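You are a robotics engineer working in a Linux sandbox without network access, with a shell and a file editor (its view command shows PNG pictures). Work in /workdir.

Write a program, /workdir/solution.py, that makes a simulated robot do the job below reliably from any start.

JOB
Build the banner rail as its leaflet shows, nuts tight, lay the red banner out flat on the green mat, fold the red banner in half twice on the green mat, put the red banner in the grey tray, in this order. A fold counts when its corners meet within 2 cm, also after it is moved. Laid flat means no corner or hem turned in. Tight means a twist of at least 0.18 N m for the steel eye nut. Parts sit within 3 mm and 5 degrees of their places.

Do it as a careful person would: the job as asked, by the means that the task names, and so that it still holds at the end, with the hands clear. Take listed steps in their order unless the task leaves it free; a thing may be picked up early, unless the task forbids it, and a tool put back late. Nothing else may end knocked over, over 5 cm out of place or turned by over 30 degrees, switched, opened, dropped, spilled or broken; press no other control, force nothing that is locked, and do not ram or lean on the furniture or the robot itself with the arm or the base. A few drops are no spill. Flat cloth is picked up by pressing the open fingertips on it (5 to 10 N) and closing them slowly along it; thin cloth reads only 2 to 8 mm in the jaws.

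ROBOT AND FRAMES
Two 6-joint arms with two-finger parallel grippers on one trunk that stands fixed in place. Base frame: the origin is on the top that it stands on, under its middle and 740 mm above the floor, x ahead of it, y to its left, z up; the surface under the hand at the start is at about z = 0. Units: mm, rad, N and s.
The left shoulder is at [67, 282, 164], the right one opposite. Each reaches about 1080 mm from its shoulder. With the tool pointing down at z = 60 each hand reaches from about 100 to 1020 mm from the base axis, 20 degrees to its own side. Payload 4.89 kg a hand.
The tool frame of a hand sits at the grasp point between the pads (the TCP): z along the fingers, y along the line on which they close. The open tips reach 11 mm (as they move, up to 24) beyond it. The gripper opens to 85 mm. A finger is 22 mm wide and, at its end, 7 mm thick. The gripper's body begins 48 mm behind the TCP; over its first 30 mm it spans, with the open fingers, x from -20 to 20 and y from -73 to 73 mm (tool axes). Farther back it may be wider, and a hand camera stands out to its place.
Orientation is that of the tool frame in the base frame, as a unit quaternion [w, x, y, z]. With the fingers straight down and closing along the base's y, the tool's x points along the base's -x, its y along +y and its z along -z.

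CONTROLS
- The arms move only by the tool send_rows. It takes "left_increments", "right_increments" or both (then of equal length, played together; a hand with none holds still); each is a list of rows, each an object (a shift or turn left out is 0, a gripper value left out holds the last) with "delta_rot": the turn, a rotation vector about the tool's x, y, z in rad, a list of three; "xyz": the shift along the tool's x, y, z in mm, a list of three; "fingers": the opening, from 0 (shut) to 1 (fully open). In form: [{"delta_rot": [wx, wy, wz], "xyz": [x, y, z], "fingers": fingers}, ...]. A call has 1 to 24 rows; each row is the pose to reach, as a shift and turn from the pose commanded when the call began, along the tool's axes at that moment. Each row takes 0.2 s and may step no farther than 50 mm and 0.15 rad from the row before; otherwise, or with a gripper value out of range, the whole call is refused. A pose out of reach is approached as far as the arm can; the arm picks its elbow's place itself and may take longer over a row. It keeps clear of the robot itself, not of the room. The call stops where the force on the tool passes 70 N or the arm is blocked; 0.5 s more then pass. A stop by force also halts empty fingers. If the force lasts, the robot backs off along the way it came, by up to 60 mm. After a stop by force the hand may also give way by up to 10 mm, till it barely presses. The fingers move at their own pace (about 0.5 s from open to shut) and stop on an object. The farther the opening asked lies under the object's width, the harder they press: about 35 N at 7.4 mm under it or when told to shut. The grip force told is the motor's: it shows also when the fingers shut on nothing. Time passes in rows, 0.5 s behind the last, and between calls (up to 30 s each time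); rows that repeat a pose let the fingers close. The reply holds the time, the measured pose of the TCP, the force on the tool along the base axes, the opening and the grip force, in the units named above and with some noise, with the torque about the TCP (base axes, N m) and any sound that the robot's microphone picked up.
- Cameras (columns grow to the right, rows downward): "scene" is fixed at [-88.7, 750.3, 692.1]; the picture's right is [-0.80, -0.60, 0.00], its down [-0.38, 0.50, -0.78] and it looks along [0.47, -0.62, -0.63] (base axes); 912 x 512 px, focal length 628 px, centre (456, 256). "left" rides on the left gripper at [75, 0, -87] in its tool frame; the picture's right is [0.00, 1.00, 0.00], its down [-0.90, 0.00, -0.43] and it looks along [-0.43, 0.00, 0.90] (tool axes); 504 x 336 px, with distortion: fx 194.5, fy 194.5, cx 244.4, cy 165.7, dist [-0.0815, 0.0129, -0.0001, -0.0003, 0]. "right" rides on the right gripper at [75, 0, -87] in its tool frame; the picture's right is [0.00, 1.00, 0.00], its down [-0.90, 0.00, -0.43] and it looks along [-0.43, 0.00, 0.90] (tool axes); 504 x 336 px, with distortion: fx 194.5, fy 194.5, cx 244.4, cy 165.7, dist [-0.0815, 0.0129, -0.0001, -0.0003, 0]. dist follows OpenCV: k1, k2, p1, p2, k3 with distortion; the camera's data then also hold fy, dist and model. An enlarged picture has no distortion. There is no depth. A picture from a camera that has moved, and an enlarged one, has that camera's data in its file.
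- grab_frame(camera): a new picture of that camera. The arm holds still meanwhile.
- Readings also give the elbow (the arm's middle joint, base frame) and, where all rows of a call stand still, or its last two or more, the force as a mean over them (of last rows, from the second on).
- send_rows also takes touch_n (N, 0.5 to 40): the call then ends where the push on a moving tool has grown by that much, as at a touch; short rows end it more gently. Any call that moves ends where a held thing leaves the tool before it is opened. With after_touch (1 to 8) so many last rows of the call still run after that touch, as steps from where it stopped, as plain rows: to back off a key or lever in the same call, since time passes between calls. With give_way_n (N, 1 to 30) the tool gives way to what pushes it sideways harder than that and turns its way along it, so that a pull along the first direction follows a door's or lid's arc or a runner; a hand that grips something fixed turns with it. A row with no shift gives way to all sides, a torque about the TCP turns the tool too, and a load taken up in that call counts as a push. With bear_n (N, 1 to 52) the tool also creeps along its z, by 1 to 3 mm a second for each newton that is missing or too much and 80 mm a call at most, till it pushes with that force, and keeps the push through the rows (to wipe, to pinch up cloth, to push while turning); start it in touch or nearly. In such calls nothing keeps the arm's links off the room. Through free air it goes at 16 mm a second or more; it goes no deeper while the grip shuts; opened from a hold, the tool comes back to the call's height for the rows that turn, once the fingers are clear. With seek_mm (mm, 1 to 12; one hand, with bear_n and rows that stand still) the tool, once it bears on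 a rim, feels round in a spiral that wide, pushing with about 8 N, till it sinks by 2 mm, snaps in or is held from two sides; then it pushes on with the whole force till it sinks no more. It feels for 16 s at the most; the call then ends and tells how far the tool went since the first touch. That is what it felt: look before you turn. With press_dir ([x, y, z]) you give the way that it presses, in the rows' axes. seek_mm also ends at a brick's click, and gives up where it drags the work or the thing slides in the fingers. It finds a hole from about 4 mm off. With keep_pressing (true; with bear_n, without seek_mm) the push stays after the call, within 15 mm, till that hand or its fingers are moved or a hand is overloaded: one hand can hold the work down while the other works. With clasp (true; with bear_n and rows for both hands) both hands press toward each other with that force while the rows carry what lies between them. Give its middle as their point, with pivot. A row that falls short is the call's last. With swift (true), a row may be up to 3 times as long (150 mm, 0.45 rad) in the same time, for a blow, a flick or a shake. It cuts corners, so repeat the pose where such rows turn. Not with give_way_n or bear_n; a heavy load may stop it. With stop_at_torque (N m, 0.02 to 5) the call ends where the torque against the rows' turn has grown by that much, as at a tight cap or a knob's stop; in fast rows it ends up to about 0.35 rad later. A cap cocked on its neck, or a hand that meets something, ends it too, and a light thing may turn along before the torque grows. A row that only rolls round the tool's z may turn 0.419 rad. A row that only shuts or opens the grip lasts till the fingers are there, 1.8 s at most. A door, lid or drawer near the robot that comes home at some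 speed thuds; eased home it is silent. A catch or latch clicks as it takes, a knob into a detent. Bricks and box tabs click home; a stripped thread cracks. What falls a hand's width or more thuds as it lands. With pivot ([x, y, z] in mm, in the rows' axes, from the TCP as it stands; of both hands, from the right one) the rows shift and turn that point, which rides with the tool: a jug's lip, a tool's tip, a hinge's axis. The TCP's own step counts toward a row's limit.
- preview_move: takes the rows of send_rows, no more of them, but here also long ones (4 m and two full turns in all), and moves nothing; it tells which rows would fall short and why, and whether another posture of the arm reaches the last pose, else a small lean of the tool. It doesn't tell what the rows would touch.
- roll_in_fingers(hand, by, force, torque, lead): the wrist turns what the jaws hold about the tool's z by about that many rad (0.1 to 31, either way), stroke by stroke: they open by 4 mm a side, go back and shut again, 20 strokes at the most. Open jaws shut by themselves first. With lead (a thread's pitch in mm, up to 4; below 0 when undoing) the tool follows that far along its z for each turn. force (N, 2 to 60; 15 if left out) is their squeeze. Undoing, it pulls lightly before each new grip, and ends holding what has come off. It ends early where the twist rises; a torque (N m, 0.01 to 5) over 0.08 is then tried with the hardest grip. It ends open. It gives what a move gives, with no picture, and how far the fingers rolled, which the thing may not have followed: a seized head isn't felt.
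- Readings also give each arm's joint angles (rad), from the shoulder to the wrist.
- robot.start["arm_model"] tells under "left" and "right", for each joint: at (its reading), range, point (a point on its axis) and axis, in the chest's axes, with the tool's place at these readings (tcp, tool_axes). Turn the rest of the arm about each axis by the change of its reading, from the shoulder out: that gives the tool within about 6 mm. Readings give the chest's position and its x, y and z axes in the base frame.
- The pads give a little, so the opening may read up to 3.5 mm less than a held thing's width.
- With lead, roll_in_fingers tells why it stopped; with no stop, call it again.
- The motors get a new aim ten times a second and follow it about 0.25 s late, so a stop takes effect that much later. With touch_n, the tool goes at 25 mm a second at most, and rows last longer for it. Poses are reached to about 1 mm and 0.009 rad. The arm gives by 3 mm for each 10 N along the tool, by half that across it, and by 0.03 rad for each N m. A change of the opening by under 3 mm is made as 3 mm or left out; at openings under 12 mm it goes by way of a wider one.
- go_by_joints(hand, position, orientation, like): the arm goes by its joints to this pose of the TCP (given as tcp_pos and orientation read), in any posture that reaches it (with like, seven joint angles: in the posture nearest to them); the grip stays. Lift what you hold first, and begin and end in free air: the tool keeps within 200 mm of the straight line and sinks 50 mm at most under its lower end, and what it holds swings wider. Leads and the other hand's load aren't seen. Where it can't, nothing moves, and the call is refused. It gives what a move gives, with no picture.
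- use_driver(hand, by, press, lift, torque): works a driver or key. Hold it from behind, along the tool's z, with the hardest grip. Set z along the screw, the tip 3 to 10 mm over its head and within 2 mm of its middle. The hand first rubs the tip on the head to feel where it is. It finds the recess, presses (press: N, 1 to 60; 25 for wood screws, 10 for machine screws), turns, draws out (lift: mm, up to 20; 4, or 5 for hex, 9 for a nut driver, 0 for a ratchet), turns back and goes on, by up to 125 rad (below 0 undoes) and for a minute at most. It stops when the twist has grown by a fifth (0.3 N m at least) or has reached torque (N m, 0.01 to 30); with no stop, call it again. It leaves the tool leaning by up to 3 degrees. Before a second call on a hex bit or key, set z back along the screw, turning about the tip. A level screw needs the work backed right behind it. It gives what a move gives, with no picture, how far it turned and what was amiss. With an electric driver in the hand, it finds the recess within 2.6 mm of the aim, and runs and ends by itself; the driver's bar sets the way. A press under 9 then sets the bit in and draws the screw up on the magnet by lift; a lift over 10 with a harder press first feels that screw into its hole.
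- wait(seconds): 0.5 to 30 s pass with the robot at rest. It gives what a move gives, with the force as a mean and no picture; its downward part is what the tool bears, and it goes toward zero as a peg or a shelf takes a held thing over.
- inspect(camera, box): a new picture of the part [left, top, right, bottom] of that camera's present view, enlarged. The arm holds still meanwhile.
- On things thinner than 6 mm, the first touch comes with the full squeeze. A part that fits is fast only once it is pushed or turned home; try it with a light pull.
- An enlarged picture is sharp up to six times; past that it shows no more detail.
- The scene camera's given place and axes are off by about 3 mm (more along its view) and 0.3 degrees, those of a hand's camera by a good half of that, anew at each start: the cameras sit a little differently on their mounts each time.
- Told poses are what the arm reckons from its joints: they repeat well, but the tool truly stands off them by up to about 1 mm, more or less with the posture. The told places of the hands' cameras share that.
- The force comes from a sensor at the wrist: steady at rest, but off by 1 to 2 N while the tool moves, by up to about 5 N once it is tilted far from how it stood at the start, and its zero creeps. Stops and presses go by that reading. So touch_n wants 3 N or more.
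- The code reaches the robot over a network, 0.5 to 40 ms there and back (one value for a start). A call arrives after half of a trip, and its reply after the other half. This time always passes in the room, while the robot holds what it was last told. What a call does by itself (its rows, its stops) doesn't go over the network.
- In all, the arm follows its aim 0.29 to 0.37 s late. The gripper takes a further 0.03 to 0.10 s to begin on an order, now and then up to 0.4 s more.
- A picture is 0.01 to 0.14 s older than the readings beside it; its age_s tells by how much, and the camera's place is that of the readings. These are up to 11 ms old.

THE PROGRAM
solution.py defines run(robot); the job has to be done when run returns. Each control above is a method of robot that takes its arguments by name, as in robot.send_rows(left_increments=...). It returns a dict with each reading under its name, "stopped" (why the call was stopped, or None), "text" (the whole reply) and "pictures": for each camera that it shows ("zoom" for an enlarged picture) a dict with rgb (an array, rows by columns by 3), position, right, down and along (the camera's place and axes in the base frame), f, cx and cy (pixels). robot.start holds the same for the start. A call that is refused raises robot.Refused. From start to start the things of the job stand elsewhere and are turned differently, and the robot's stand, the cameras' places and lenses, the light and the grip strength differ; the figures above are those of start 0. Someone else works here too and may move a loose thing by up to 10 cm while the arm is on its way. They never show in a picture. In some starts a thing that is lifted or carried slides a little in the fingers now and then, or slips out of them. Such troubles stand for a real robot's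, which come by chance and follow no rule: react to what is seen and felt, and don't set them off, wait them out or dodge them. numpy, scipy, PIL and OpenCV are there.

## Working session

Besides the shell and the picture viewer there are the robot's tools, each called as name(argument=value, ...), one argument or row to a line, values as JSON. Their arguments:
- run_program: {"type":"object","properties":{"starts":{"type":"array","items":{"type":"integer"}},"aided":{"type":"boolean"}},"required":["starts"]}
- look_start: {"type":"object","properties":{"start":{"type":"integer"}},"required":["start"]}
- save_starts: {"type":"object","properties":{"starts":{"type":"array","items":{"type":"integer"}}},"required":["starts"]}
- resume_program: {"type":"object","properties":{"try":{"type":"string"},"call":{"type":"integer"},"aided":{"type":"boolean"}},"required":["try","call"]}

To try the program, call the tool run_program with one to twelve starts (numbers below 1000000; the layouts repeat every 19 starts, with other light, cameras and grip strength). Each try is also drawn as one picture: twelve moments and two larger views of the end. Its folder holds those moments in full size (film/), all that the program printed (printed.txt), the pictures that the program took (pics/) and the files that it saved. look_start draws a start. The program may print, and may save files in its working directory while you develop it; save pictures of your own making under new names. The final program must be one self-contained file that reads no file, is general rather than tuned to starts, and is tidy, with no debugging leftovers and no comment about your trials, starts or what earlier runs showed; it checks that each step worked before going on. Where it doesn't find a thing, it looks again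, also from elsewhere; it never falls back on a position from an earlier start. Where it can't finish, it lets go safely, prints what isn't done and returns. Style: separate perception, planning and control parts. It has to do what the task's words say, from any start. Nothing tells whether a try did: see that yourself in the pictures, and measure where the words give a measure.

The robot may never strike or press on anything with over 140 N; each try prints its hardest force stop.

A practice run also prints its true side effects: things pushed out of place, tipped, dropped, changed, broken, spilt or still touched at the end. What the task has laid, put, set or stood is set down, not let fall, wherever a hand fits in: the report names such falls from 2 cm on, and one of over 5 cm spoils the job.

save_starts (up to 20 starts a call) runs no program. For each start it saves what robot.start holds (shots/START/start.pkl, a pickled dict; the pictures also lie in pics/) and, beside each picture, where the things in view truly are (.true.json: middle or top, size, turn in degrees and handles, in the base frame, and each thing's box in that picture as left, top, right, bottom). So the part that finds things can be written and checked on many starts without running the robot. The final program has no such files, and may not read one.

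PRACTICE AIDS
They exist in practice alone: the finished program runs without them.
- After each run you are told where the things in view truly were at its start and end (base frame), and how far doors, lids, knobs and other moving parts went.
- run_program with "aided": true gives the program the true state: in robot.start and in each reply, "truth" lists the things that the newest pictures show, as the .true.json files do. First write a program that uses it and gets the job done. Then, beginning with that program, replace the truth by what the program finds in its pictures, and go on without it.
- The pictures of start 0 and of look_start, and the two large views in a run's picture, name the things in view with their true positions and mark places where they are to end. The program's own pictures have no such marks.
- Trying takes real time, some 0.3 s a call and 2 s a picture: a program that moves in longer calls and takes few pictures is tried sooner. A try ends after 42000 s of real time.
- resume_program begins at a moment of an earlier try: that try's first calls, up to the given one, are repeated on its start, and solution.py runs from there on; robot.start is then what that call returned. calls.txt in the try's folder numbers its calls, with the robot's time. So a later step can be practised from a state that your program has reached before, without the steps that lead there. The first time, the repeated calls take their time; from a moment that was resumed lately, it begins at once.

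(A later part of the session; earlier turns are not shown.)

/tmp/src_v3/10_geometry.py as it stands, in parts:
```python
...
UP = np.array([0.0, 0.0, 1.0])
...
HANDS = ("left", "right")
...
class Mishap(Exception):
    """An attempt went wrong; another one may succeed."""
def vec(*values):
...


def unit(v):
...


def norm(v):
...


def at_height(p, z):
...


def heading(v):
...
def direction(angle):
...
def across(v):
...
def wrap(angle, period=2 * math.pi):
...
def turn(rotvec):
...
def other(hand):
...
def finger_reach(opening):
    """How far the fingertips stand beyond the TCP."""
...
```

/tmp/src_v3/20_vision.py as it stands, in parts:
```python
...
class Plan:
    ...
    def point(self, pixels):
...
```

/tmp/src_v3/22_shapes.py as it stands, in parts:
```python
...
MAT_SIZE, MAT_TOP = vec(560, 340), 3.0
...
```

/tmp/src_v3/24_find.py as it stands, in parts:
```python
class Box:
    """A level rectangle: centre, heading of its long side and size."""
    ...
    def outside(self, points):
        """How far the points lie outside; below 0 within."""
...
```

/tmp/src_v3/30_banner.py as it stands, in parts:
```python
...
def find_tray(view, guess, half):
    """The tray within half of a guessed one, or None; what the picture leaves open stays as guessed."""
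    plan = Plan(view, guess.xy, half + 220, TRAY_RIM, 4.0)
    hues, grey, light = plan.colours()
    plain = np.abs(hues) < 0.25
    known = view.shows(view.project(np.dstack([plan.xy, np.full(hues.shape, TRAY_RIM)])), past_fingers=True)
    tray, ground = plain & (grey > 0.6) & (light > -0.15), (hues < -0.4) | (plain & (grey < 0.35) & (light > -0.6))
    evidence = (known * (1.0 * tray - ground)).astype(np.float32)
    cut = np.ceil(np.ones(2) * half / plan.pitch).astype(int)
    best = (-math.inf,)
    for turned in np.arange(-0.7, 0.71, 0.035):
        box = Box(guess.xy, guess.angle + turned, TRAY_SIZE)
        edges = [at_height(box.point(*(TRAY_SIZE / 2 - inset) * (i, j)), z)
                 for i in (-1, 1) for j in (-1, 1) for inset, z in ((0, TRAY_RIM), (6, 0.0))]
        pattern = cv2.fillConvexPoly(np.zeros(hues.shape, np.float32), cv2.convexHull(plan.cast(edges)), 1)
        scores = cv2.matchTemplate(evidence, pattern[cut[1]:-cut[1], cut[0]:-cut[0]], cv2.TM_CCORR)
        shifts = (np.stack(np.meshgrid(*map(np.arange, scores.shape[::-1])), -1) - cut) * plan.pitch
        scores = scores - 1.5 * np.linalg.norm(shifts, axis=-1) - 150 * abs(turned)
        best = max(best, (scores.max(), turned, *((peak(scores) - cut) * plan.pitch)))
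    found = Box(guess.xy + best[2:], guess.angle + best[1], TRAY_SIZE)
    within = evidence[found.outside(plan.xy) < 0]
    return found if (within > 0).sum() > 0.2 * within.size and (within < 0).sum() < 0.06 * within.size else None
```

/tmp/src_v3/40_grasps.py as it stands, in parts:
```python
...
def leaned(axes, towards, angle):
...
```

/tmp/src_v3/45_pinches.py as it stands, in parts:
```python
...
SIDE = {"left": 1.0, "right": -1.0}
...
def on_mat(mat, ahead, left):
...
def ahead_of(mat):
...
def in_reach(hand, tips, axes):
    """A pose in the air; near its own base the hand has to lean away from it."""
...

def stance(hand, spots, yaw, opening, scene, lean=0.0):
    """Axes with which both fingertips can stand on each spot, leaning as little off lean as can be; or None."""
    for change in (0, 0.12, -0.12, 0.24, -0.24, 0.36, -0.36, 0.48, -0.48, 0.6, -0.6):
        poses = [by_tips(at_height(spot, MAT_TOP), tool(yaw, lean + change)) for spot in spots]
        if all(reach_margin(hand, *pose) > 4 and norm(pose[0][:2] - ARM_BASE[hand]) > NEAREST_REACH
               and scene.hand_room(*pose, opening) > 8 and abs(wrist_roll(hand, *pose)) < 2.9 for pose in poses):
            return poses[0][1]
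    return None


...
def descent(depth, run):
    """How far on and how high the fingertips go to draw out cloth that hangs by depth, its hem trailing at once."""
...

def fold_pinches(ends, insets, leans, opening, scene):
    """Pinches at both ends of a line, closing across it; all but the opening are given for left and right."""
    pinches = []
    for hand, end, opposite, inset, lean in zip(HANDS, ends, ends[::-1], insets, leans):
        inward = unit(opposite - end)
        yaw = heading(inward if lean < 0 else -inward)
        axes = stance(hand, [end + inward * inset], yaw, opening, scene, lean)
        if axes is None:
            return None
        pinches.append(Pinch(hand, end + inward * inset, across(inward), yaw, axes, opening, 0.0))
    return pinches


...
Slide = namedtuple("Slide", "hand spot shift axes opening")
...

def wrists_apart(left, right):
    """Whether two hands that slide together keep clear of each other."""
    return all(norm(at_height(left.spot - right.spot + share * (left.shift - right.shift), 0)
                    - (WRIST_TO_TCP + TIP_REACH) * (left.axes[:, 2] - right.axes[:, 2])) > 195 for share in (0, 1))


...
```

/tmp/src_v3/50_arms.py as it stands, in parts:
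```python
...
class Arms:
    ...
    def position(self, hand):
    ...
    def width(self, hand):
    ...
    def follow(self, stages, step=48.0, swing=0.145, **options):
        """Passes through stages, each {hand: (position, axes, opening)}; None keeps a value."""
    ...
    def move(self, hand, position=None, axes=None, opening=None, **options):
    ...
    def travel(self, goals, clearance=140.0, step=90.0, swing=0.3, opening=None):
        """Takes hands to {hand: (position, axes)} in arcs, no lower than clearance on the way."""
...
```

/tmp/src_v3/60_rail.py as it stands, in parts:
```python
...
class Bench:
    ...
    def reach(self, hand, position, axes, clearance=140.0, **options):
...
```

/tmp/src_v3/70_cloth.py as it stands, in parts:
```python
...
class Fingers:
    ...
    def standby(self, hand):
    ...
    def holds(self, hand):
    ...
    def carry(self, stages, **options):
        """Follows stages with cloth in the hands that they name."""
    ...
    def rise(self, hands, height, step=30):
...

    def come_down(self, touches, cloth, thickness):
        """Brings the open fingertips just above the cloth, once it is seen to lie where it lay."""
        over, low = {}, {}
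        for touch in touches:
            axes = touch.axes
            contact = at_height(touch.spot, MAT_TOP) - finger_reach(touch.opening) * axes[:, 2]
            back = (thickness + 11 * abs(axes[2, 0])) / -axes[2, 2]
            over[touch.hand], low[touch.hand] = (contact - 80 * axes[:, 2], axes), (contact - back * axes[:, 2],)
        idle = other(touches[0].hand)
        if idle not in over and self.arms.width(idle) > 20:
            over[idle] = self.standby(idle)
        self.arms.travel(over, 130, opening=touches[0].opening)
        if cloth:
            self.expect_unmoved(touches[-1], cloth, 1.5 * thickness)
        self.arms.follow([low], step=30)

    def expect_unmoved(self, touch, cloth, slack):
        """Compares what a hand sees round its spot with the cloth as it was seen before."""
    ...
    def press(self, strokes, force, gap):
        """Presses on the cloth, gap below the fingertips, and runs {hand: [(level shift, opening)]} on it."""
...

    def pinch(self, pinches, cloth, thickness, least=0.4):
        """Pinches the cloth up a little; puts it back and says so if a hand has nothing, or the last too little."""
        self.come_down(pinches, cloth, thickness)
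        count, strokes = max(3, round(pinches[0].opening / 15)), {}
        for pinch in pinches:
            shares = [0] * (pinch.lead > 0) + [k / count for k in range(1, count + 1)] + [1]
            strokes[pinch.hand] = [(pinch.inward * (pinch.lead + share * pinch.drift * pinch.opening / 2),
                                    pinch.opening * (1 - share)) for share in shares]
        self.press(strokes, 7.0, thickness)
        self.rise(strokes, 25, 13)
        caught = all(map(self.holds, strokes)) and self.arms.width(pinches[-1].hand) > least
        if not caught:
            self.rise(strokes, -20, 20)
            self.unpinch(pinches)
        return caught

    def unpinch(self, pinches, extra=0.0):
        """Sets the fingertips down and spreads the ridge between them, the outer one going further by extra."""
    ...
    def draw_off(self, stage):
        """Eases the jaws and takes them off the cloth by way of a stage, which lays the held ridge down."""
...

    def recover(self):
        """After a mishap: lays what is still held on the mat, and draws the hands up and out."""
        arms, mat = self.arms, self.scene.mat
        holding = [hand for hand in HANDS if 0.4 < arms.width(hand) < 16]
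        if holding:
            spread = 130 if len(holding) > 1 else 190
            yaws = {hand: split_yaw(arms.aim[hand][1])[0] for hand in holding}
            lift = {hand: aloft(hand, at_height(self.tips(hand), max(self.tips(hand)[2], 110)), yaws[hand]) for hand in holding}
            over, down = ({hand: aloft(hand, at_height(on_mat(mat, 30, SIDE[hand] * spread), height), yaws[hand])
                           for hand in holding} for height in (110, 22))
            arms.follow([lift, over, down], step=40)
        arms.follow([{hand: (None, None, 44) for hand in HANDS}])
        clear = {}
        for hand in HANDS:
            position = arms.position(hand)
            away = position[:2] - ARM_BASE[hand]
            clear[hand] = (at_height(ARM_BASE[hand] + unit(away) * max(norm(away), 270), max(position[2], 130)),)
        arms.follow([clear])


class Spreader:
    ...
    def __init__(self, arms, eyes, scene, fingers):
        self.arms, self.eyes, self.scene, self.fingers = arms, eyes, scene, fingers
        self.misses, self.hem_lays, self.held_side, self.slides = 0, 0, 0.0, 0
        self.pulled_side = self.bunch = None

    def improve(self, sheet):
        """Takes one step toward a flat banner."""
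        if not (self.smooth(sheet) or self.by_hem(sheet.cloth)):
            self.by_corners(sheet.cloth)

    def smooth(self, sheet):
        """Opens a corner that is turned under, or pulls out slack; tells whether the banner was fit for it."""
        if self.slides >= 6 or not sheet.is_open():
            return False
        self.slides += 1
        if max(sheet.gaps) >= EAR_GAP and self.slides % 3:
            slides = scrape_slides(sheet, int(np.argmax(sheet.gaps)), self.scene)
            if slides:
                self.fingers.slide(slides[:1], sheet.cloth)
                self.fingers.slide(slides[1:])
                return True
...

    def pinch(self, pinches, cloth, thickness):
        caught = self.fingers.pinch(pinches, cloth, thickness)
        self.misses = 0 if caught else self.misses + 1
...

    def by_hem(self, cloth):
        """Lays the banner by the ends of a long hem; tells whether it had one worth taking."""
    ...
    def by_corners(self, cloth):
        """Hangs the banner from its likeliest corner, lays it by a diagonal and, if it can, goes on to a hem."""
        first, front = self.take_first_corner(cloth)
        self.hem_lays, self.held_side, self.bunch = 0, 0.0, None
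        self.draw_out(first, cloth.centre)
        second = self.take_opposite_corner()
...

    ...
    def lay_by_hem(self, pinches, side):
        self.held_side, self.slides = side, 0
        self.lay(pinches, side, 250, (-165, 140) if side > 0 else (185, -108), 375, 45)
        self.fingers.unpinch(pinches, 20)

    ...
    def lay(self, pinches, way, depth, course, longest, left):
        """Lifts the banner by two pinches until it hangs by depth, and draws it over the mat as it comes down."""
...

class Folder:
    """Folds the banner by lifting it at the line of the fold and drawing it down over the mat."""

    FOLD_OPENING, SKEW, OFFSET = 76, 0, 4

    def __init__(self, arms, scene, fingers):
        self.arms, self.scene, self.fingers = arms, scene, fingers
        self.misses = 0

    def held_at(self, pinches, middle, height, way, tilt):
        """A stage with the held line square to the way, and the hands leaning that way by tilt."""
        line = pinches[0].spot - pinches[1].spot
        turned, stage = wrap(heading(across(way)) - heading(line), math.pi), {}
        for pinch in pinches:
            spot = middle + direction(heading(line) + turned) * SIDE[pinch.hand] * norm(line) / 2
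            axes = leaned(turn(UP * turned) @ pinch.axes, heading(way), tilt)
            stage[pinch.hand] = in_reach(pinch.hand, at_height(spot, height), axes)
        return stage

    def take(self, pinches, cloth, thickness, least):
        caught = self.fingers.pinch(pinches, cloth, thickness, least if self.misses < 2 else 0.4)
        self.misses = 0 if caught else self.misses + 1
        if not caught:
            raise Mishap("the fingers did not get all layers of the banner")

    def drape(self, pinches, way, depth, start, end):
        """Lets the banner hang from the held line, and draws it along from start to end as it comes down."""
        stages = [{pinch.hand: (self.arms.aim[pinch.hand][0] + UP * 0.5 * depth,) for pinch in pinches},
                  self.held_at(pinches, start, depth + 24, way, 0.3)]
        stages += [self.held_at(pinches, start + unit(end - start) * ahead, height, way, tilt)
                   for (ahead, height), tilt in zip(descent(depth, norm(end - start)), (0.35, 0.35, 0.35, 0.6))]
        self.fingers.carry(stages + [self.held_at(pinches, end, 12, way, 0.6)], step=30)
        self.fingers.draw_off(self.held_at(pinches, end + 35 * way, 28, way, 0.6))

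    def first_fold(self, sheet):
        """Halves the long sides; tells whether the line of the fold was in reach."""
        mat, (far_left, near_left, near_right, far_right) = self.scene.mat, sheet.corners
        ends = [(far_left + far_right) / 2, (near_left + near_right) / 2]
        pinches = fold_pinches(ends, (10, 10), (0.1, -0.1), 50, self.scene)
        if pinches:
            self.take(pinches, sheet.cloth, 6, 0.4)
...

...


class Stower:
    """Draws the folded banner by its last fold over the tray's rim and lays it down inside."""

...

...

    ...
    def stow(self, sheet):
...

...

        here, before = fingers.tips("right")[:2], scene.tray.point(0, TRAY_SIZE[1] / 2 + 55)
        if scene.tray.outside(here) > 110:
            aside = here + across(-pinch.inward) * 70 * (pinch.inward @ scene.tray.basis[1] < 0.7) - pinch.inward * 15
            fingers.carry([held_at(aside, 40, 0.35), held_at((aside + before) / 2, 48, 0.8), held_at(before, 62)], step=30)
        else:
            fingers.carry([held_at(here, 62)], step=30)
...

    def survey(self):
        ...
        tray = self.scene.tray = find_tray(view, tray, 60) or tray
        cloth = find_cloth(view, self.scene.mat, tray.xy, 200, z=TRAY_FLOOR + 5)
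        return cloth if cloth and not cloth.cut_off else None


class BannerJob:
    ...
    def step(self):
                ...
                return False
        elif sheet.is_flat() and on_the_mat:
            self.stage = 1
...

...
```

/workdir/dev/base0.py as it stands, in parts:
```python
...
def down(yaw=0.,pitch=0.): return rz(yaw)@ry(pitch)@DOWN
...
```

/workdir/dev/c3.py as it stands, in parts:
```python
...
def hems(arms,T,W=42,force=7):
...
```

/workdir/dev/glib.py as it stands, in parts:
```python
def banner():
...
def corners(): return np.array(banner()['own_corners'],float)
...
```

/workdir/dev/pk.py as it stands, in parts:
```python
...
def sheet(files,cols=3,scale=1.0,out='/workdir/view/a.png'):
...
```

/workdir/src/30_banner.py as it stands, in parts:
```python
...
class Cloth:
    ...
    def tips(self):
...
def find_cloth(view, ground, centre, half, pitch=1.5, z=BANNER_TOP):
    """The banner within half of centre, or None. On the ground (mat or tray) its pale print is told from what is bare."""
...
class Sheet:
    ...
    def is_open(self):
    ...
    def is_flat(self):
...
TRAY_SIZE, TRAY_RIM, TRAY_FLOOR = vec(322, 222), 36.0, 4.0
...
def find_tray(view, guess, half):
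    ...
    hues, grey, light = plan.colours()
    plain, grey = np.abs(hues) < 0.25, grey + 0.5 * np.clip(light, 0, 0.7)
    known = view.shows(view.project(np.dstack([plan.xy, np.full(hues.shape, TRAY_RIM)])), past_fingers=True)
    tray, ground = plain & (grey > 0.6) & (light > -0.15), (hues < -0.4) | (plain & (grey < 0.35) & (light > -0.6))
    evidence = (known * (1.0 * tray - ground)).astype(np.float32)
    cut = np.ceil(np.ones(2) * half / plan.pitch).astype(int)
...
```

View /workdir/view/a.png

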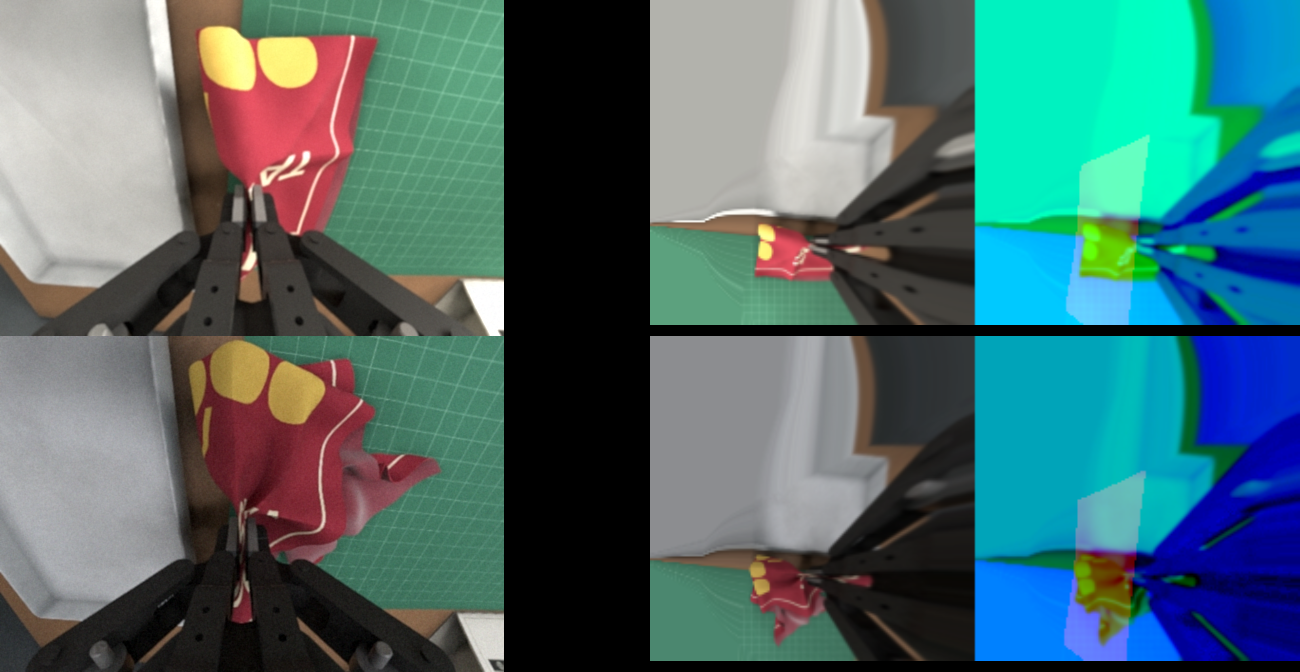

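```bash
cd /workdir && python - <<'E'
def sub(f,a,b):
    s=open(f).read(); assert s.count(a)==1,(f,a,s.count(a)); open(f,'w').write(s.replace(a,b))
f='src/30_banner.py'
sub(f,"    plain, grey = np.abs(hues) < 0.25, grey + 0.5 * np.clip(light, 0, 0.7)\n","    plain = np.abs(hues) < 0.25\n")
sub(f,"    tray, ground = plain & (grey > 0.6) & (light > -0.15), (hues < -0.4) | (plain & (grey < 0.35) & (light > -0.6))\n",
"    tray = plain & (grey > np.where(light > 0.4, 0.35, 0.6)) & (light > -0.15)\n    ground = (hues < -0.4) | (plain & (grey < 0.35) & (light > -0.6))\n")

f='src/45_pinches.py'
sub(f,'''def wrists_apart(left, right):''','''def corner_wipes(sheet, scene):
    """For each pair of corners, left and right, the wipes out over their tips that are in reach."""
    pairs = []
    for pair in ((0, 3), (1, 2)):
        wipes = []
        for hand, index in zip(HANDS, pair):
            corner, tip = sheet.corners[index], sheet.tips[index]
            out = unit(unit(corner - sheet.corners[index - 1]) + unit(corner - sheet.corners[index - 3]))
            end = (tip.xy if tip.gap and norm(tip.xy - corner) < 14 else corner) + 4 * out
            axes = stance(hand, [end - 50 * out, end], heading(-out), 0.0, scene)
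            if axes is not None:
                wipes.append(Slide(hand, end - 50 * out, 50 * out, axes, 0.0))
        pairs.append(wipes)
    return [wipes for wipes in pairs if wipes]


def wrists_apart(left, right):''')

f='src/70_cloth.py'
s=open(f).read()
a=s.index('class Folder:'); b=s.index('class Stower:')
s=s[:a]+'''class Folder:
    """Folds the banner by lifting it at the line of the fold and drawing it down over the mat."""

    SPINE_OPENING, GATHERED, EASE = 78, 30, 13

    def __init__(self, arms, scene, fingers):
        self.arms, self.scene, self.fingers = arms, scene, fingers

    def held_at(self, pinches, middle, height, way, tilt, share=1.0):
        """A stage with the held line turned, by this share, square to the way, and the hands leaning that way by tilt."""
        line = pinches[0].spot - pinches[1].spot
        square = across(way) * np.sign(across(way) @ direction(ahead_of(self.scene.mat)))
        turned, stage = share * wrap(heading(square) - heading(line)), {}
        for pinch in pinches:
            spot = middle + direction(heading(line) + turned) * SIDE[pinch.hand] * norm(line) / 2
            axes = leaned(turn(UP * turned) @ pinch.axes, heading(way), tilt)
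            stage[pinch.hand] = in_reach(pinch.hand, at_height(spot, height), axes)
        return stage

    def drape(self, pinches, lift, way, depth, course, tilt):
        """After the stages of the lift, lets the banner hang from the held line and draws it along as it comes down."""
        start, end = course
        stages = lift + [self.held_at(pinches, start, depth + 24, way, 0.3)]
        stages += [self.held_at(pinches, start + unit(end - start) * ahead, height, way, lean)
                   for (ahead, height), lean in zip(descent(depth, norm(end - start)), (0.35, 0.35, 0.35, tilt))]
        self.fingers.carry(stages + [self.held_at(pinches, end, 12, way, tilt)], step=30)
        self.fingers.draw_off(self.held_at(pinches, end + 58 * tilt * way, 46 * tilt, way, tilt))

    def first_fold(self, sheet):
        """Halves the long sides; tells whether the line of the fold was in reach.

        The weave makes hanging cloth lean to one side of its face, so it is drawn along a little aslant.
        """
        mat, (far_left, near_left, near_right, far_right) = self.scene.mat, sheet.corners
        ends = [(far_left + far_right) / 2, (near_left + near_right) / 2]
        pinches = fold_pinches(ends, (10, 10), (0.1, -0.1), (50, 50), self.scene)
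        if pinches is None:
            return False
        if not self.fingers.pinch(pinches, sheet.cloth, 6):
            raise Mishap("the fingers did not get the banner")
        lift = [{pinch.hand: (self.arms.aim[pinch.hand][0] + 100 * UP,) for pinch in pinches}]
        slant = 25 if sheet.front else -25
        self.drape(pinches, lift, mat.basis[0], 200, (on_mat(mat, -slant, -115), on_mat(mat, slant, 160)), 0.6)
        return True

    def take_both_layers(self, spine, hems, cloth):
        """The pinch at the first fold raises a ridge for the other hand to follow.

        That hand gathers the two loose hems only part way and shuts off the mat, where the inner one can give.
        """
        arms, fingers = self.arms, self.fingers
        fingers.come_over([spine, hems], cloth, 10)
        arms.follow([{"left": hovering(spine, 10), "right": hovering(hems, 35)}], step=30)
        fingers.press({"left": [(vec(0, 0), opening) for opening in closing(spine.opening, 0)]}, 7.0, 8)
        arms.follow([{"left": (arms.position("left") + 14 * UP,), "right": hovering(hems, 10)}], step=13)
        fingers.press({"right": [(vec(0, 0), opening) for opening in closing(hems.opening, self.GATHERED)]}, 7.0, 8)
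        eased = arms.position("right") + self.EASE * UP
        arms.move("right", eased, opening=self.GATHERED + 4)
        arms.follow([{"right": (eased, None, opening)} for opening in (26, 18, 10, 0, 0)])
        arms.follow([{"right": (None, None, 0)}])
        fingers.rise(HANDS, 20, 13)
        if not (fingers.holds("left") and arms.width("right") > 3.1):
            fingers.rise(HANDS, -25, 20)
            fingers.unpinch([spine, hems])
            raise Mishap("the fingers did not get both layers of the banner")

    def second_fold(self, sheet):
        """Halves it the other way and turns it so that the new fold faces the tray; tells whether it was in reach."""
        mat, (far_left, near_left, near_right, far_right) = self.scene.mat, sheet.corners
        ends = [(far_left + near_left) / 2, (far_right + near_right) / 2]
        pinches = fold_pinches(ends, (18, 22), (0.2, -0.05), (self.SPINE_OPENING, 85), self.scene)
        if pinches is None:
            return False
        self.take_both_layers(*pinches, sheet.cloth)
        start, end = on_mat(mat, 25, 240), on_mat(mat, 50, 55)
        here, way = (pinches[0].spot + pinches[1].spot) / 2, unit(end - start)
        lift = [self.held_at(pinches, here + share * (start - here), 136, way, 0.3 * share, share)
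                for share in (0, 0.25, 0.5, 0.75)]
        self.drape(pinches, lift, way, 114, (start, end), 0.8)
        return True


'''+s[b:]
open(f,'w').write(s)
sub(f,'''    def come_down(self, touches, cloth, thickness):
        """Brings the open fingertips just above the cloth, once it is seen to lie where it lay."""
        over, low = {}, {}
        for touch in touches:
            axes = touch.axes
            contact = at_height(touch.spot, MAT_TOP) - finger_reach(touch.opening) * axes[:, 2]
            back = (thickness + 11 * abs(axes[2, 0])) / -axes[2, 2]
            over[touch.hand], low[touch.hand] = (contact - 80 * axes[:, 2], axes), (contact - back * axes[:, 2],)
        idle = other(touches[0].hand)
        if idle not in over and self.arms.width(idle) > 20:
            over[idle] = self.standby(idle)
        self.arms.travel(over, 130, opening=touches[0].opening)
        if cloth:
            self.expect_unmoved(touches[-1], cloth, 1.5 * thickness)
        self.arms.follow([low], step=30)
''','''    def come_over(self, touches, cloth, thickness):
        """Brings the hands over their spots and sees that the cloth, if one is given, lies where it lay."""
        over = {touch.hand: hovering(touch, 76)[:2] for touch in touches}
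        idle = other(touches[0].hand)
        if idle not in over and not 0.4 < self.arms.width(idle) < 16:
            over[idle] = self.standby(idle)
        self.arms.travel(over, 130, opening=max(touches[0].opening, 20))
        if cloth:
            self.expect_unmoved(touches[-1], cloth, 1.5 * thickness)

    def come_down(self, touches, cloth, thickness):
        self.come_over(touches, cloth, thickness)
        self.arms.follow([{touch.hand: hovering(touch, thickness) for touch in touches}], step=30)
''')
sub(f,'''    def pinch(self, pinches, cloth, thickness, least=0.4):
        """Pinches the cloth up a little; puts it back and says so if a hand has nothing, or the last too little."""''','''    def pinch(self, pinches, cloth, thickness):
        """Pinches the cloth up a little; puts it back and says so if a hand has nothing."""''')
sub(f,"all(map(self.holds, strokes)) and self.arms.width(pinches[-1].hand) > least","all(map(self.holds, strokes))")
sub(f,'''    def recover(self):
        """After a mishap: lays''','''    def wipe(self, wipes, cloth):
        """Runs the shut fingertips just clear of the cloth, which tips over what stands up, and presses at the end."""
        self.come_over(wipes, cloth, 6.0)
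        self.arms.follow([{wipe.hand: hovering(wipe._replace(spot=wipe.spot + share * wipe.shift), gap) for wipe in wipes}
                          for share, gap in ((0, 5), (0.24, 4.5), (0.44, 8), (0.76, 7), (1, 4))], step=25)
        self.press({wipe.hand: [] for wipe in wipes}, 8.0, 4.0)
        self.arms.follow([{wipe.hand: (self.arms.position(wipe.hand) + height * UP, None, opening) for wipe in wipes}
                          for height, opening in ((20, 0), (50, 30))])

    def recover(self):
        """After a mishap: lays''')
sub(f,'''        self.pulled_side = self.bunch = None

    def improve(self, sheet):
        """Takes one step toward a flat banner."""
        if not (self.smooth(sheet) or self.by_hem(sheet.cloth)):
            self.by_corners(sheet.cloth)
''','''        self.pulled_side = self.bunch = None
        self.wiped = False

    def improve(self, sheet):
        """Takes one step toward a flat banner."""
        if not (self.wipe_tips(sheet) or self.smooth(sheet) or self.by_hem(sheet.cloth)):
            self.by_corners(sheet.cloth)

    def wipe_tips(self, sheet):
        """Lays down tips that curl up, once after the banner has opened; tells whether this was due."""
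        if self.wiped or not sheet.is_open():
            return False
        for count, wipes in enumerate(corner_wipes(sheet, self.scene)):
            self.fingers.wipe(wipes, None if count else sheet.cloth)
        self.wiped = True
        return True
''')
sub(f,"        self.hem_lays, self.held_side, self.bunch = 0, 0.0, None\n","        self.hem_lays, self.held_side, self.bunch, self.wiped = 0, 0.0, None, False\n")
sub(f,"        self.held_side, self.slides = side, 0\n","        self.held_side, self.slides, self.wiped = side, 0, False\n")
sub(f,"        elif sheet.is_flat() and on_the_mat:","        elif sheet.is_flat() and on_the_mat and self.spreader.wiped:")
sub(f,'''        here, before = fingers.tips("right")[:2], scene.tray.point(0, TRAY_SIZE[1] / 2 + 55)
        if scene.tray.outside(here) > 110:
            aside = here + across(-pinch.inward) * 70 * (pinch.inward @ scene.tray.basis[1] < 0.7) - pinch.inward * 15
            fingers.carry([held_at(aside, 40, 0.35), held_at((aside + before) / 2, 48, 0.8), held_at(before, 62)], step=30)
''','''        here, before = fingers.tips("right")[:2], scene.tray.point(0, TRAY_SIZE[1] / 2 + 55)
        if scene.tray.outside(here) > 110:
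            fingers.carry([held_at(here + 0.7 * (before - here), 32, 0.7), held_at(before, 62)], step=30)
''')
sub(f,"find_cloth(view, self.scene.mat, tray.xy, 200, z=TRAY_FLOOR + 5)","find_cloth(view, Box(tray.xy, tray.angle, TRAY_SIZE - 24), tray.xy, 200, z=TRAY_FLOOR + 5)")

f='src/45_pinches.py'
sub(f,'''def fold_pinches(ends, insets, leans, opening, scene):
    """Pinches at both ends of a line, closing across it; all but the opening are given for left and right."""
    pinches = []
    for hand, end, opposite, inset, lean in zip(HANDS, ends, ends[::-1], insets, leans):''','''def fold_pinches(ends, insets, leans, openings, scene):
    """Pinches at both ends of a line, closing across it; each value is given for left and right."""
    pinches = []
    for hand, end, opposite, inset, lean, opening in zip(HANDS, ends, ends[::-1], insets, leans, openings):''')
sub(f,'''def stance(hand, spots''','''def hovering(touch, gap):
    """The pose and opening with which the fingertips stand this far above the mat, on their way to a spot."""
    back = finger_reach(touch.opening) + (gap + 11 * abs(touch.axes[2, 0])) / -touch.axes[2, 2]
    return at_height(touch.spot, MAT_TOP) - back * touch.axes[:, 2], touch.axes, touch.opening


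def closing(start, end):
    """Openings, one a row, for jaws that close slowly on cloth."""
    return [*np.linspace(start, end, 6)[1:], end]


def stance(hand, spots''')
E
python dev/an15.py | tail -13; cat dev/mk.sh; cat dev/sc.py; sed -n 1,60p src/40_grasps.py
```

```text
030_start31 go:3/0 tr:4/0 st:4/0
030_start32 go:3/0
030_start36 go:2/-2 tr:2/0 st:7/2
030_start50 go:2/0 tr:3/0 st:6/2
030_start51 go:4/-2 tr:2/-0 st:5/-2
030_start55 go:4/0 tr:2/0 st:5/2
030_start69 go:6/0 tr:4/0 st:14/2
030_start70 go:4/-2 tr:4/0 st:2/0
030_start74 go:5/0 tr:3/0 st:6/0
030_start88 go:5/-2 tr:2/0 st:5/0
030_start89 go:9/-2 tr:3/0 st:4/0
030_start93 go:4/0 tr:2/0 st:4/0
035_start88 tr:3/-2 tr:2/0 st:61/12
#!/bin/sh
cd /workdir; for m in "372 -100" "372 -150" "322 -150" "372 -50"; do echo "== $m"; python dev/mock.py $m $1; grep -E "= [A-Z]{3}|WARN|Error|PRINT|DONE|Failed|Mishap|File" /tmp/mock/log.txt | head -40 | cut -c1-150 | sed 's/STEP survey area//; s/   = //' | tr '\n' '|'; echo; done
import sys,glob,re
for R in sorted(glob.glob('/workdir/runs/%s_start*'%sys.argv[1]),key=lambda r:int(r.split('start')[1])):
    try: L=open(R+'/log.txt').read().splitlines()
    except Exception: continue
    out=[];t='0';n='0'
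    for l in L:
        m=re.match(r'(\d+) ([\d.]+) ',l)
        if m: n,t=m.groups()
        if l.startswith('   = STEP survey'): out.append('#%s@%s:%s'%(n,t.split('.')[0],l.split()[-1]))
        elif re.match(r'   = [A-Z]{3}',l): out.append(l[5:])
        elif 'PRINT' in l: out.append('{%s:%s}'%(n,l.split('PRINT ')[1].replace('trying again: ','').replace('the ','')[:32]))
        elif 'STOP' in l and 'touch' not in l: out.append('STOP'+n)
        elif l.startswith(('DONE','real')): out.append(l[:9])
        elif re.match(r'[\w.]*(Error|Failed|Mishap|Refused)\b',l): out.append('!!'+n+' '+l[:110])
    print(R.split('start')[1],' '.join(out))

# ======================================================================================
# Planning: routes, and grasps for the rigid parts
# ======================================================================================

HAND_CORNERS = np.array([(x, s * y, z) for s in (-1, 1) for x, y, z in (
    (20, 73, -48), (-20, 73, -48), (100, 25, -70), (45, 45, -110), (-45, 45, -110))], float)

# A way to hold a part: where along it and how high, the hand's turn to it, the width there, the
# opening with which the fingers come down, and how far their tips stay above the floor.
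Hold = namedtuple("Hold", "offset height turn width opening tips")
HOLDS = {"strip": [Hold(0, 7, 0, 28, 42, 2)],
         "flat spacer": [Hold(0, 7, 0, 18, 30, 2)],
         "tipped spacer": [Hold(0, 7, 0, 18, 30, 2)],
         "lying nut": [Hold(-16.5, 12, 0, 22, 31, 2), Hold(10, 6, 0, 28.6, 37, 1.2), Hold(1, 4, math.pi / 2, 40, 48, 0.6)],
         "standing nut": [Hold(0, EYE_HEIGHT, 0, 6, 24, 17)]}


def fingertip_corners(opening):
    return np.array([(x, s * (opening / 2 + y), finger_reach(opening))
                     for s in (-1, 1) for x in (-11, 0, 11) for y in (0, 7)], float)


def leaflet_clearance(leaflet, position, axes, opening=50.0):
    """How far the hand stays from the leaflet's slope."""
    if leaflet is None:
        return 100.0
    points = position + np.vstack([HAND_CORNERS, fingertip_corners(opening)]) @ axes.T
    along, side = leaflet.local(points).T
    slope = LEAFLET_SLOPE * np.minimum(LEAFLET_DEPTH / 2 - side, LEAFLET_DEPTH)
    over = (points[:, 2] - slope) / math.hypot(1, LEAFLET_SLOPE)
    return float(np.maximum(over, np.abs(along) - leaflet.size[0] / 2).min())


def plan_route(hand, start, goal, clearance, leaflet):
    """Poses from start to goal: up and away from the other arm's base, round the own one, and down."""
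    ends = []
    for p, r in (start, goal):
        away = p[:2] - ARM_BASE[other(hand)]
        gate = ARM_BASE[other(hand)] + unit(away) * max(norm(away), 230.0)
        ends.append((at_height(gate if p[2] < clearance else p, max(p[2], clearance)), r))
    swing = [ends[0]] + swing_path(hand, *ends)
    lifted = [(p + UP * 1.7 * max(0.0, 25 - leaflet_clearance(leaflet, p, r)), r) for p, r in swing]
    return [start] + lifted + [goal]


def leaned(axes, towards, angle):
    return turn(at_height(across(direction(towards)), 0) * angle) @ axes


def reach_margin(hand, position, axes):
    """How far a pose lies within the ring round the arm's base in which the wrist can be."""
    radius = norm((position - WRIST_TO_TCP * axes[:, 2])[:2] - ARM_BASE[hand])
    return min(radius - 268.0, 903.0 - radius)


class Grasp:
    """A way to take a part: yaw is the hand's heading before it leans by lean toward the heading towards."""

    def __init__(self, part, hold, hand, yaw, towards=0.0, lean=0.0):
```

```bash
cd /workdir && ls && ls dev src && wc -l src/*.py && cat dev/build.sh dev/mk.sh
```

```text
__pycache__
dev
pics
runs
shots
solution.py
src
src_v2
start0
view
dev:
an1.py
an10.py
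an11.py
an12.py
an13.py
an14.py
an15.py
an2.py
an3.py
an4.py
an5.py
an6.py
an7.py
an8.py
an9.py
base0.py
bg.sh
build.sh
c1.py
c2.py
c3.py
c4.py
c5.py
cl.py
cu.py
devlib.py
e2.py
e3.py
e4.py
e5.py
e6.py
e7.py
e8.py
e9.py
f1.py
f2.py
f3.py
g1.py
g2.py
g3.py
g4.py
g5.py
g6.py
g7.py
glib.py
gm.sh
hooks.py
hp.py
lib.py
mk.sh
mock.py
pk.py
pv.py
r1.py
r2.py
sc.py
sheet.py
st.py
sv.py
sv2.py
t1.py
t2.py
t3.py
t4.py
t5.py
t6.py
t7.py
t8.py
t9.py
tc1.py
tm.py
tr.py
tt1.py
tt2.py
v1.py
v2.py

src:
10_geometry.py
20_vision.py
22_shapes.py
24_find.py
30_banner.py
40_grasps.py
45_pinches.py
50_arms.py
52_eyes.py
60_rail.py
70_cloth.py
80_run.py
   121 src/10_geometry.py
   232 src/20_vision.py
    98 src/22_shapes.py
   141 src/24_find.py
   225 src/30_banner.py
   119 src/40_grasps.py
   257 src/45_pinches.py
   135 src/50_arms.py
   101 src/52_eyes.py
   420 src/60_rail.py
   542 src/70_cloth.py
    32 src/80_run.py
  2423 total
#!/bin/sh
cd /workdir; extra=""; for n in "$@"; do extra="$extra dev/$n.py"; done
cat src/*.py dev/hooks.py $extra > solution.py && python -c "import ast;ast.parse(open('solution.py').read())"
#!/bin/sh
cd /workdir; for m in "372 -100" "372 -150" "322 -150" "372 -50"; do echo "== $m"; python dev/mock.py $m $1; grep -E "= [A-Z]{3}|WARN|Error|PRINT|DONE|Failed|Mishap|File" /tmp/mock/log.txt | head -40 | cut -c1-150 | sed 's/STEP survey area//; s/   = //' | tr '\n' '|'; echo; done
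```

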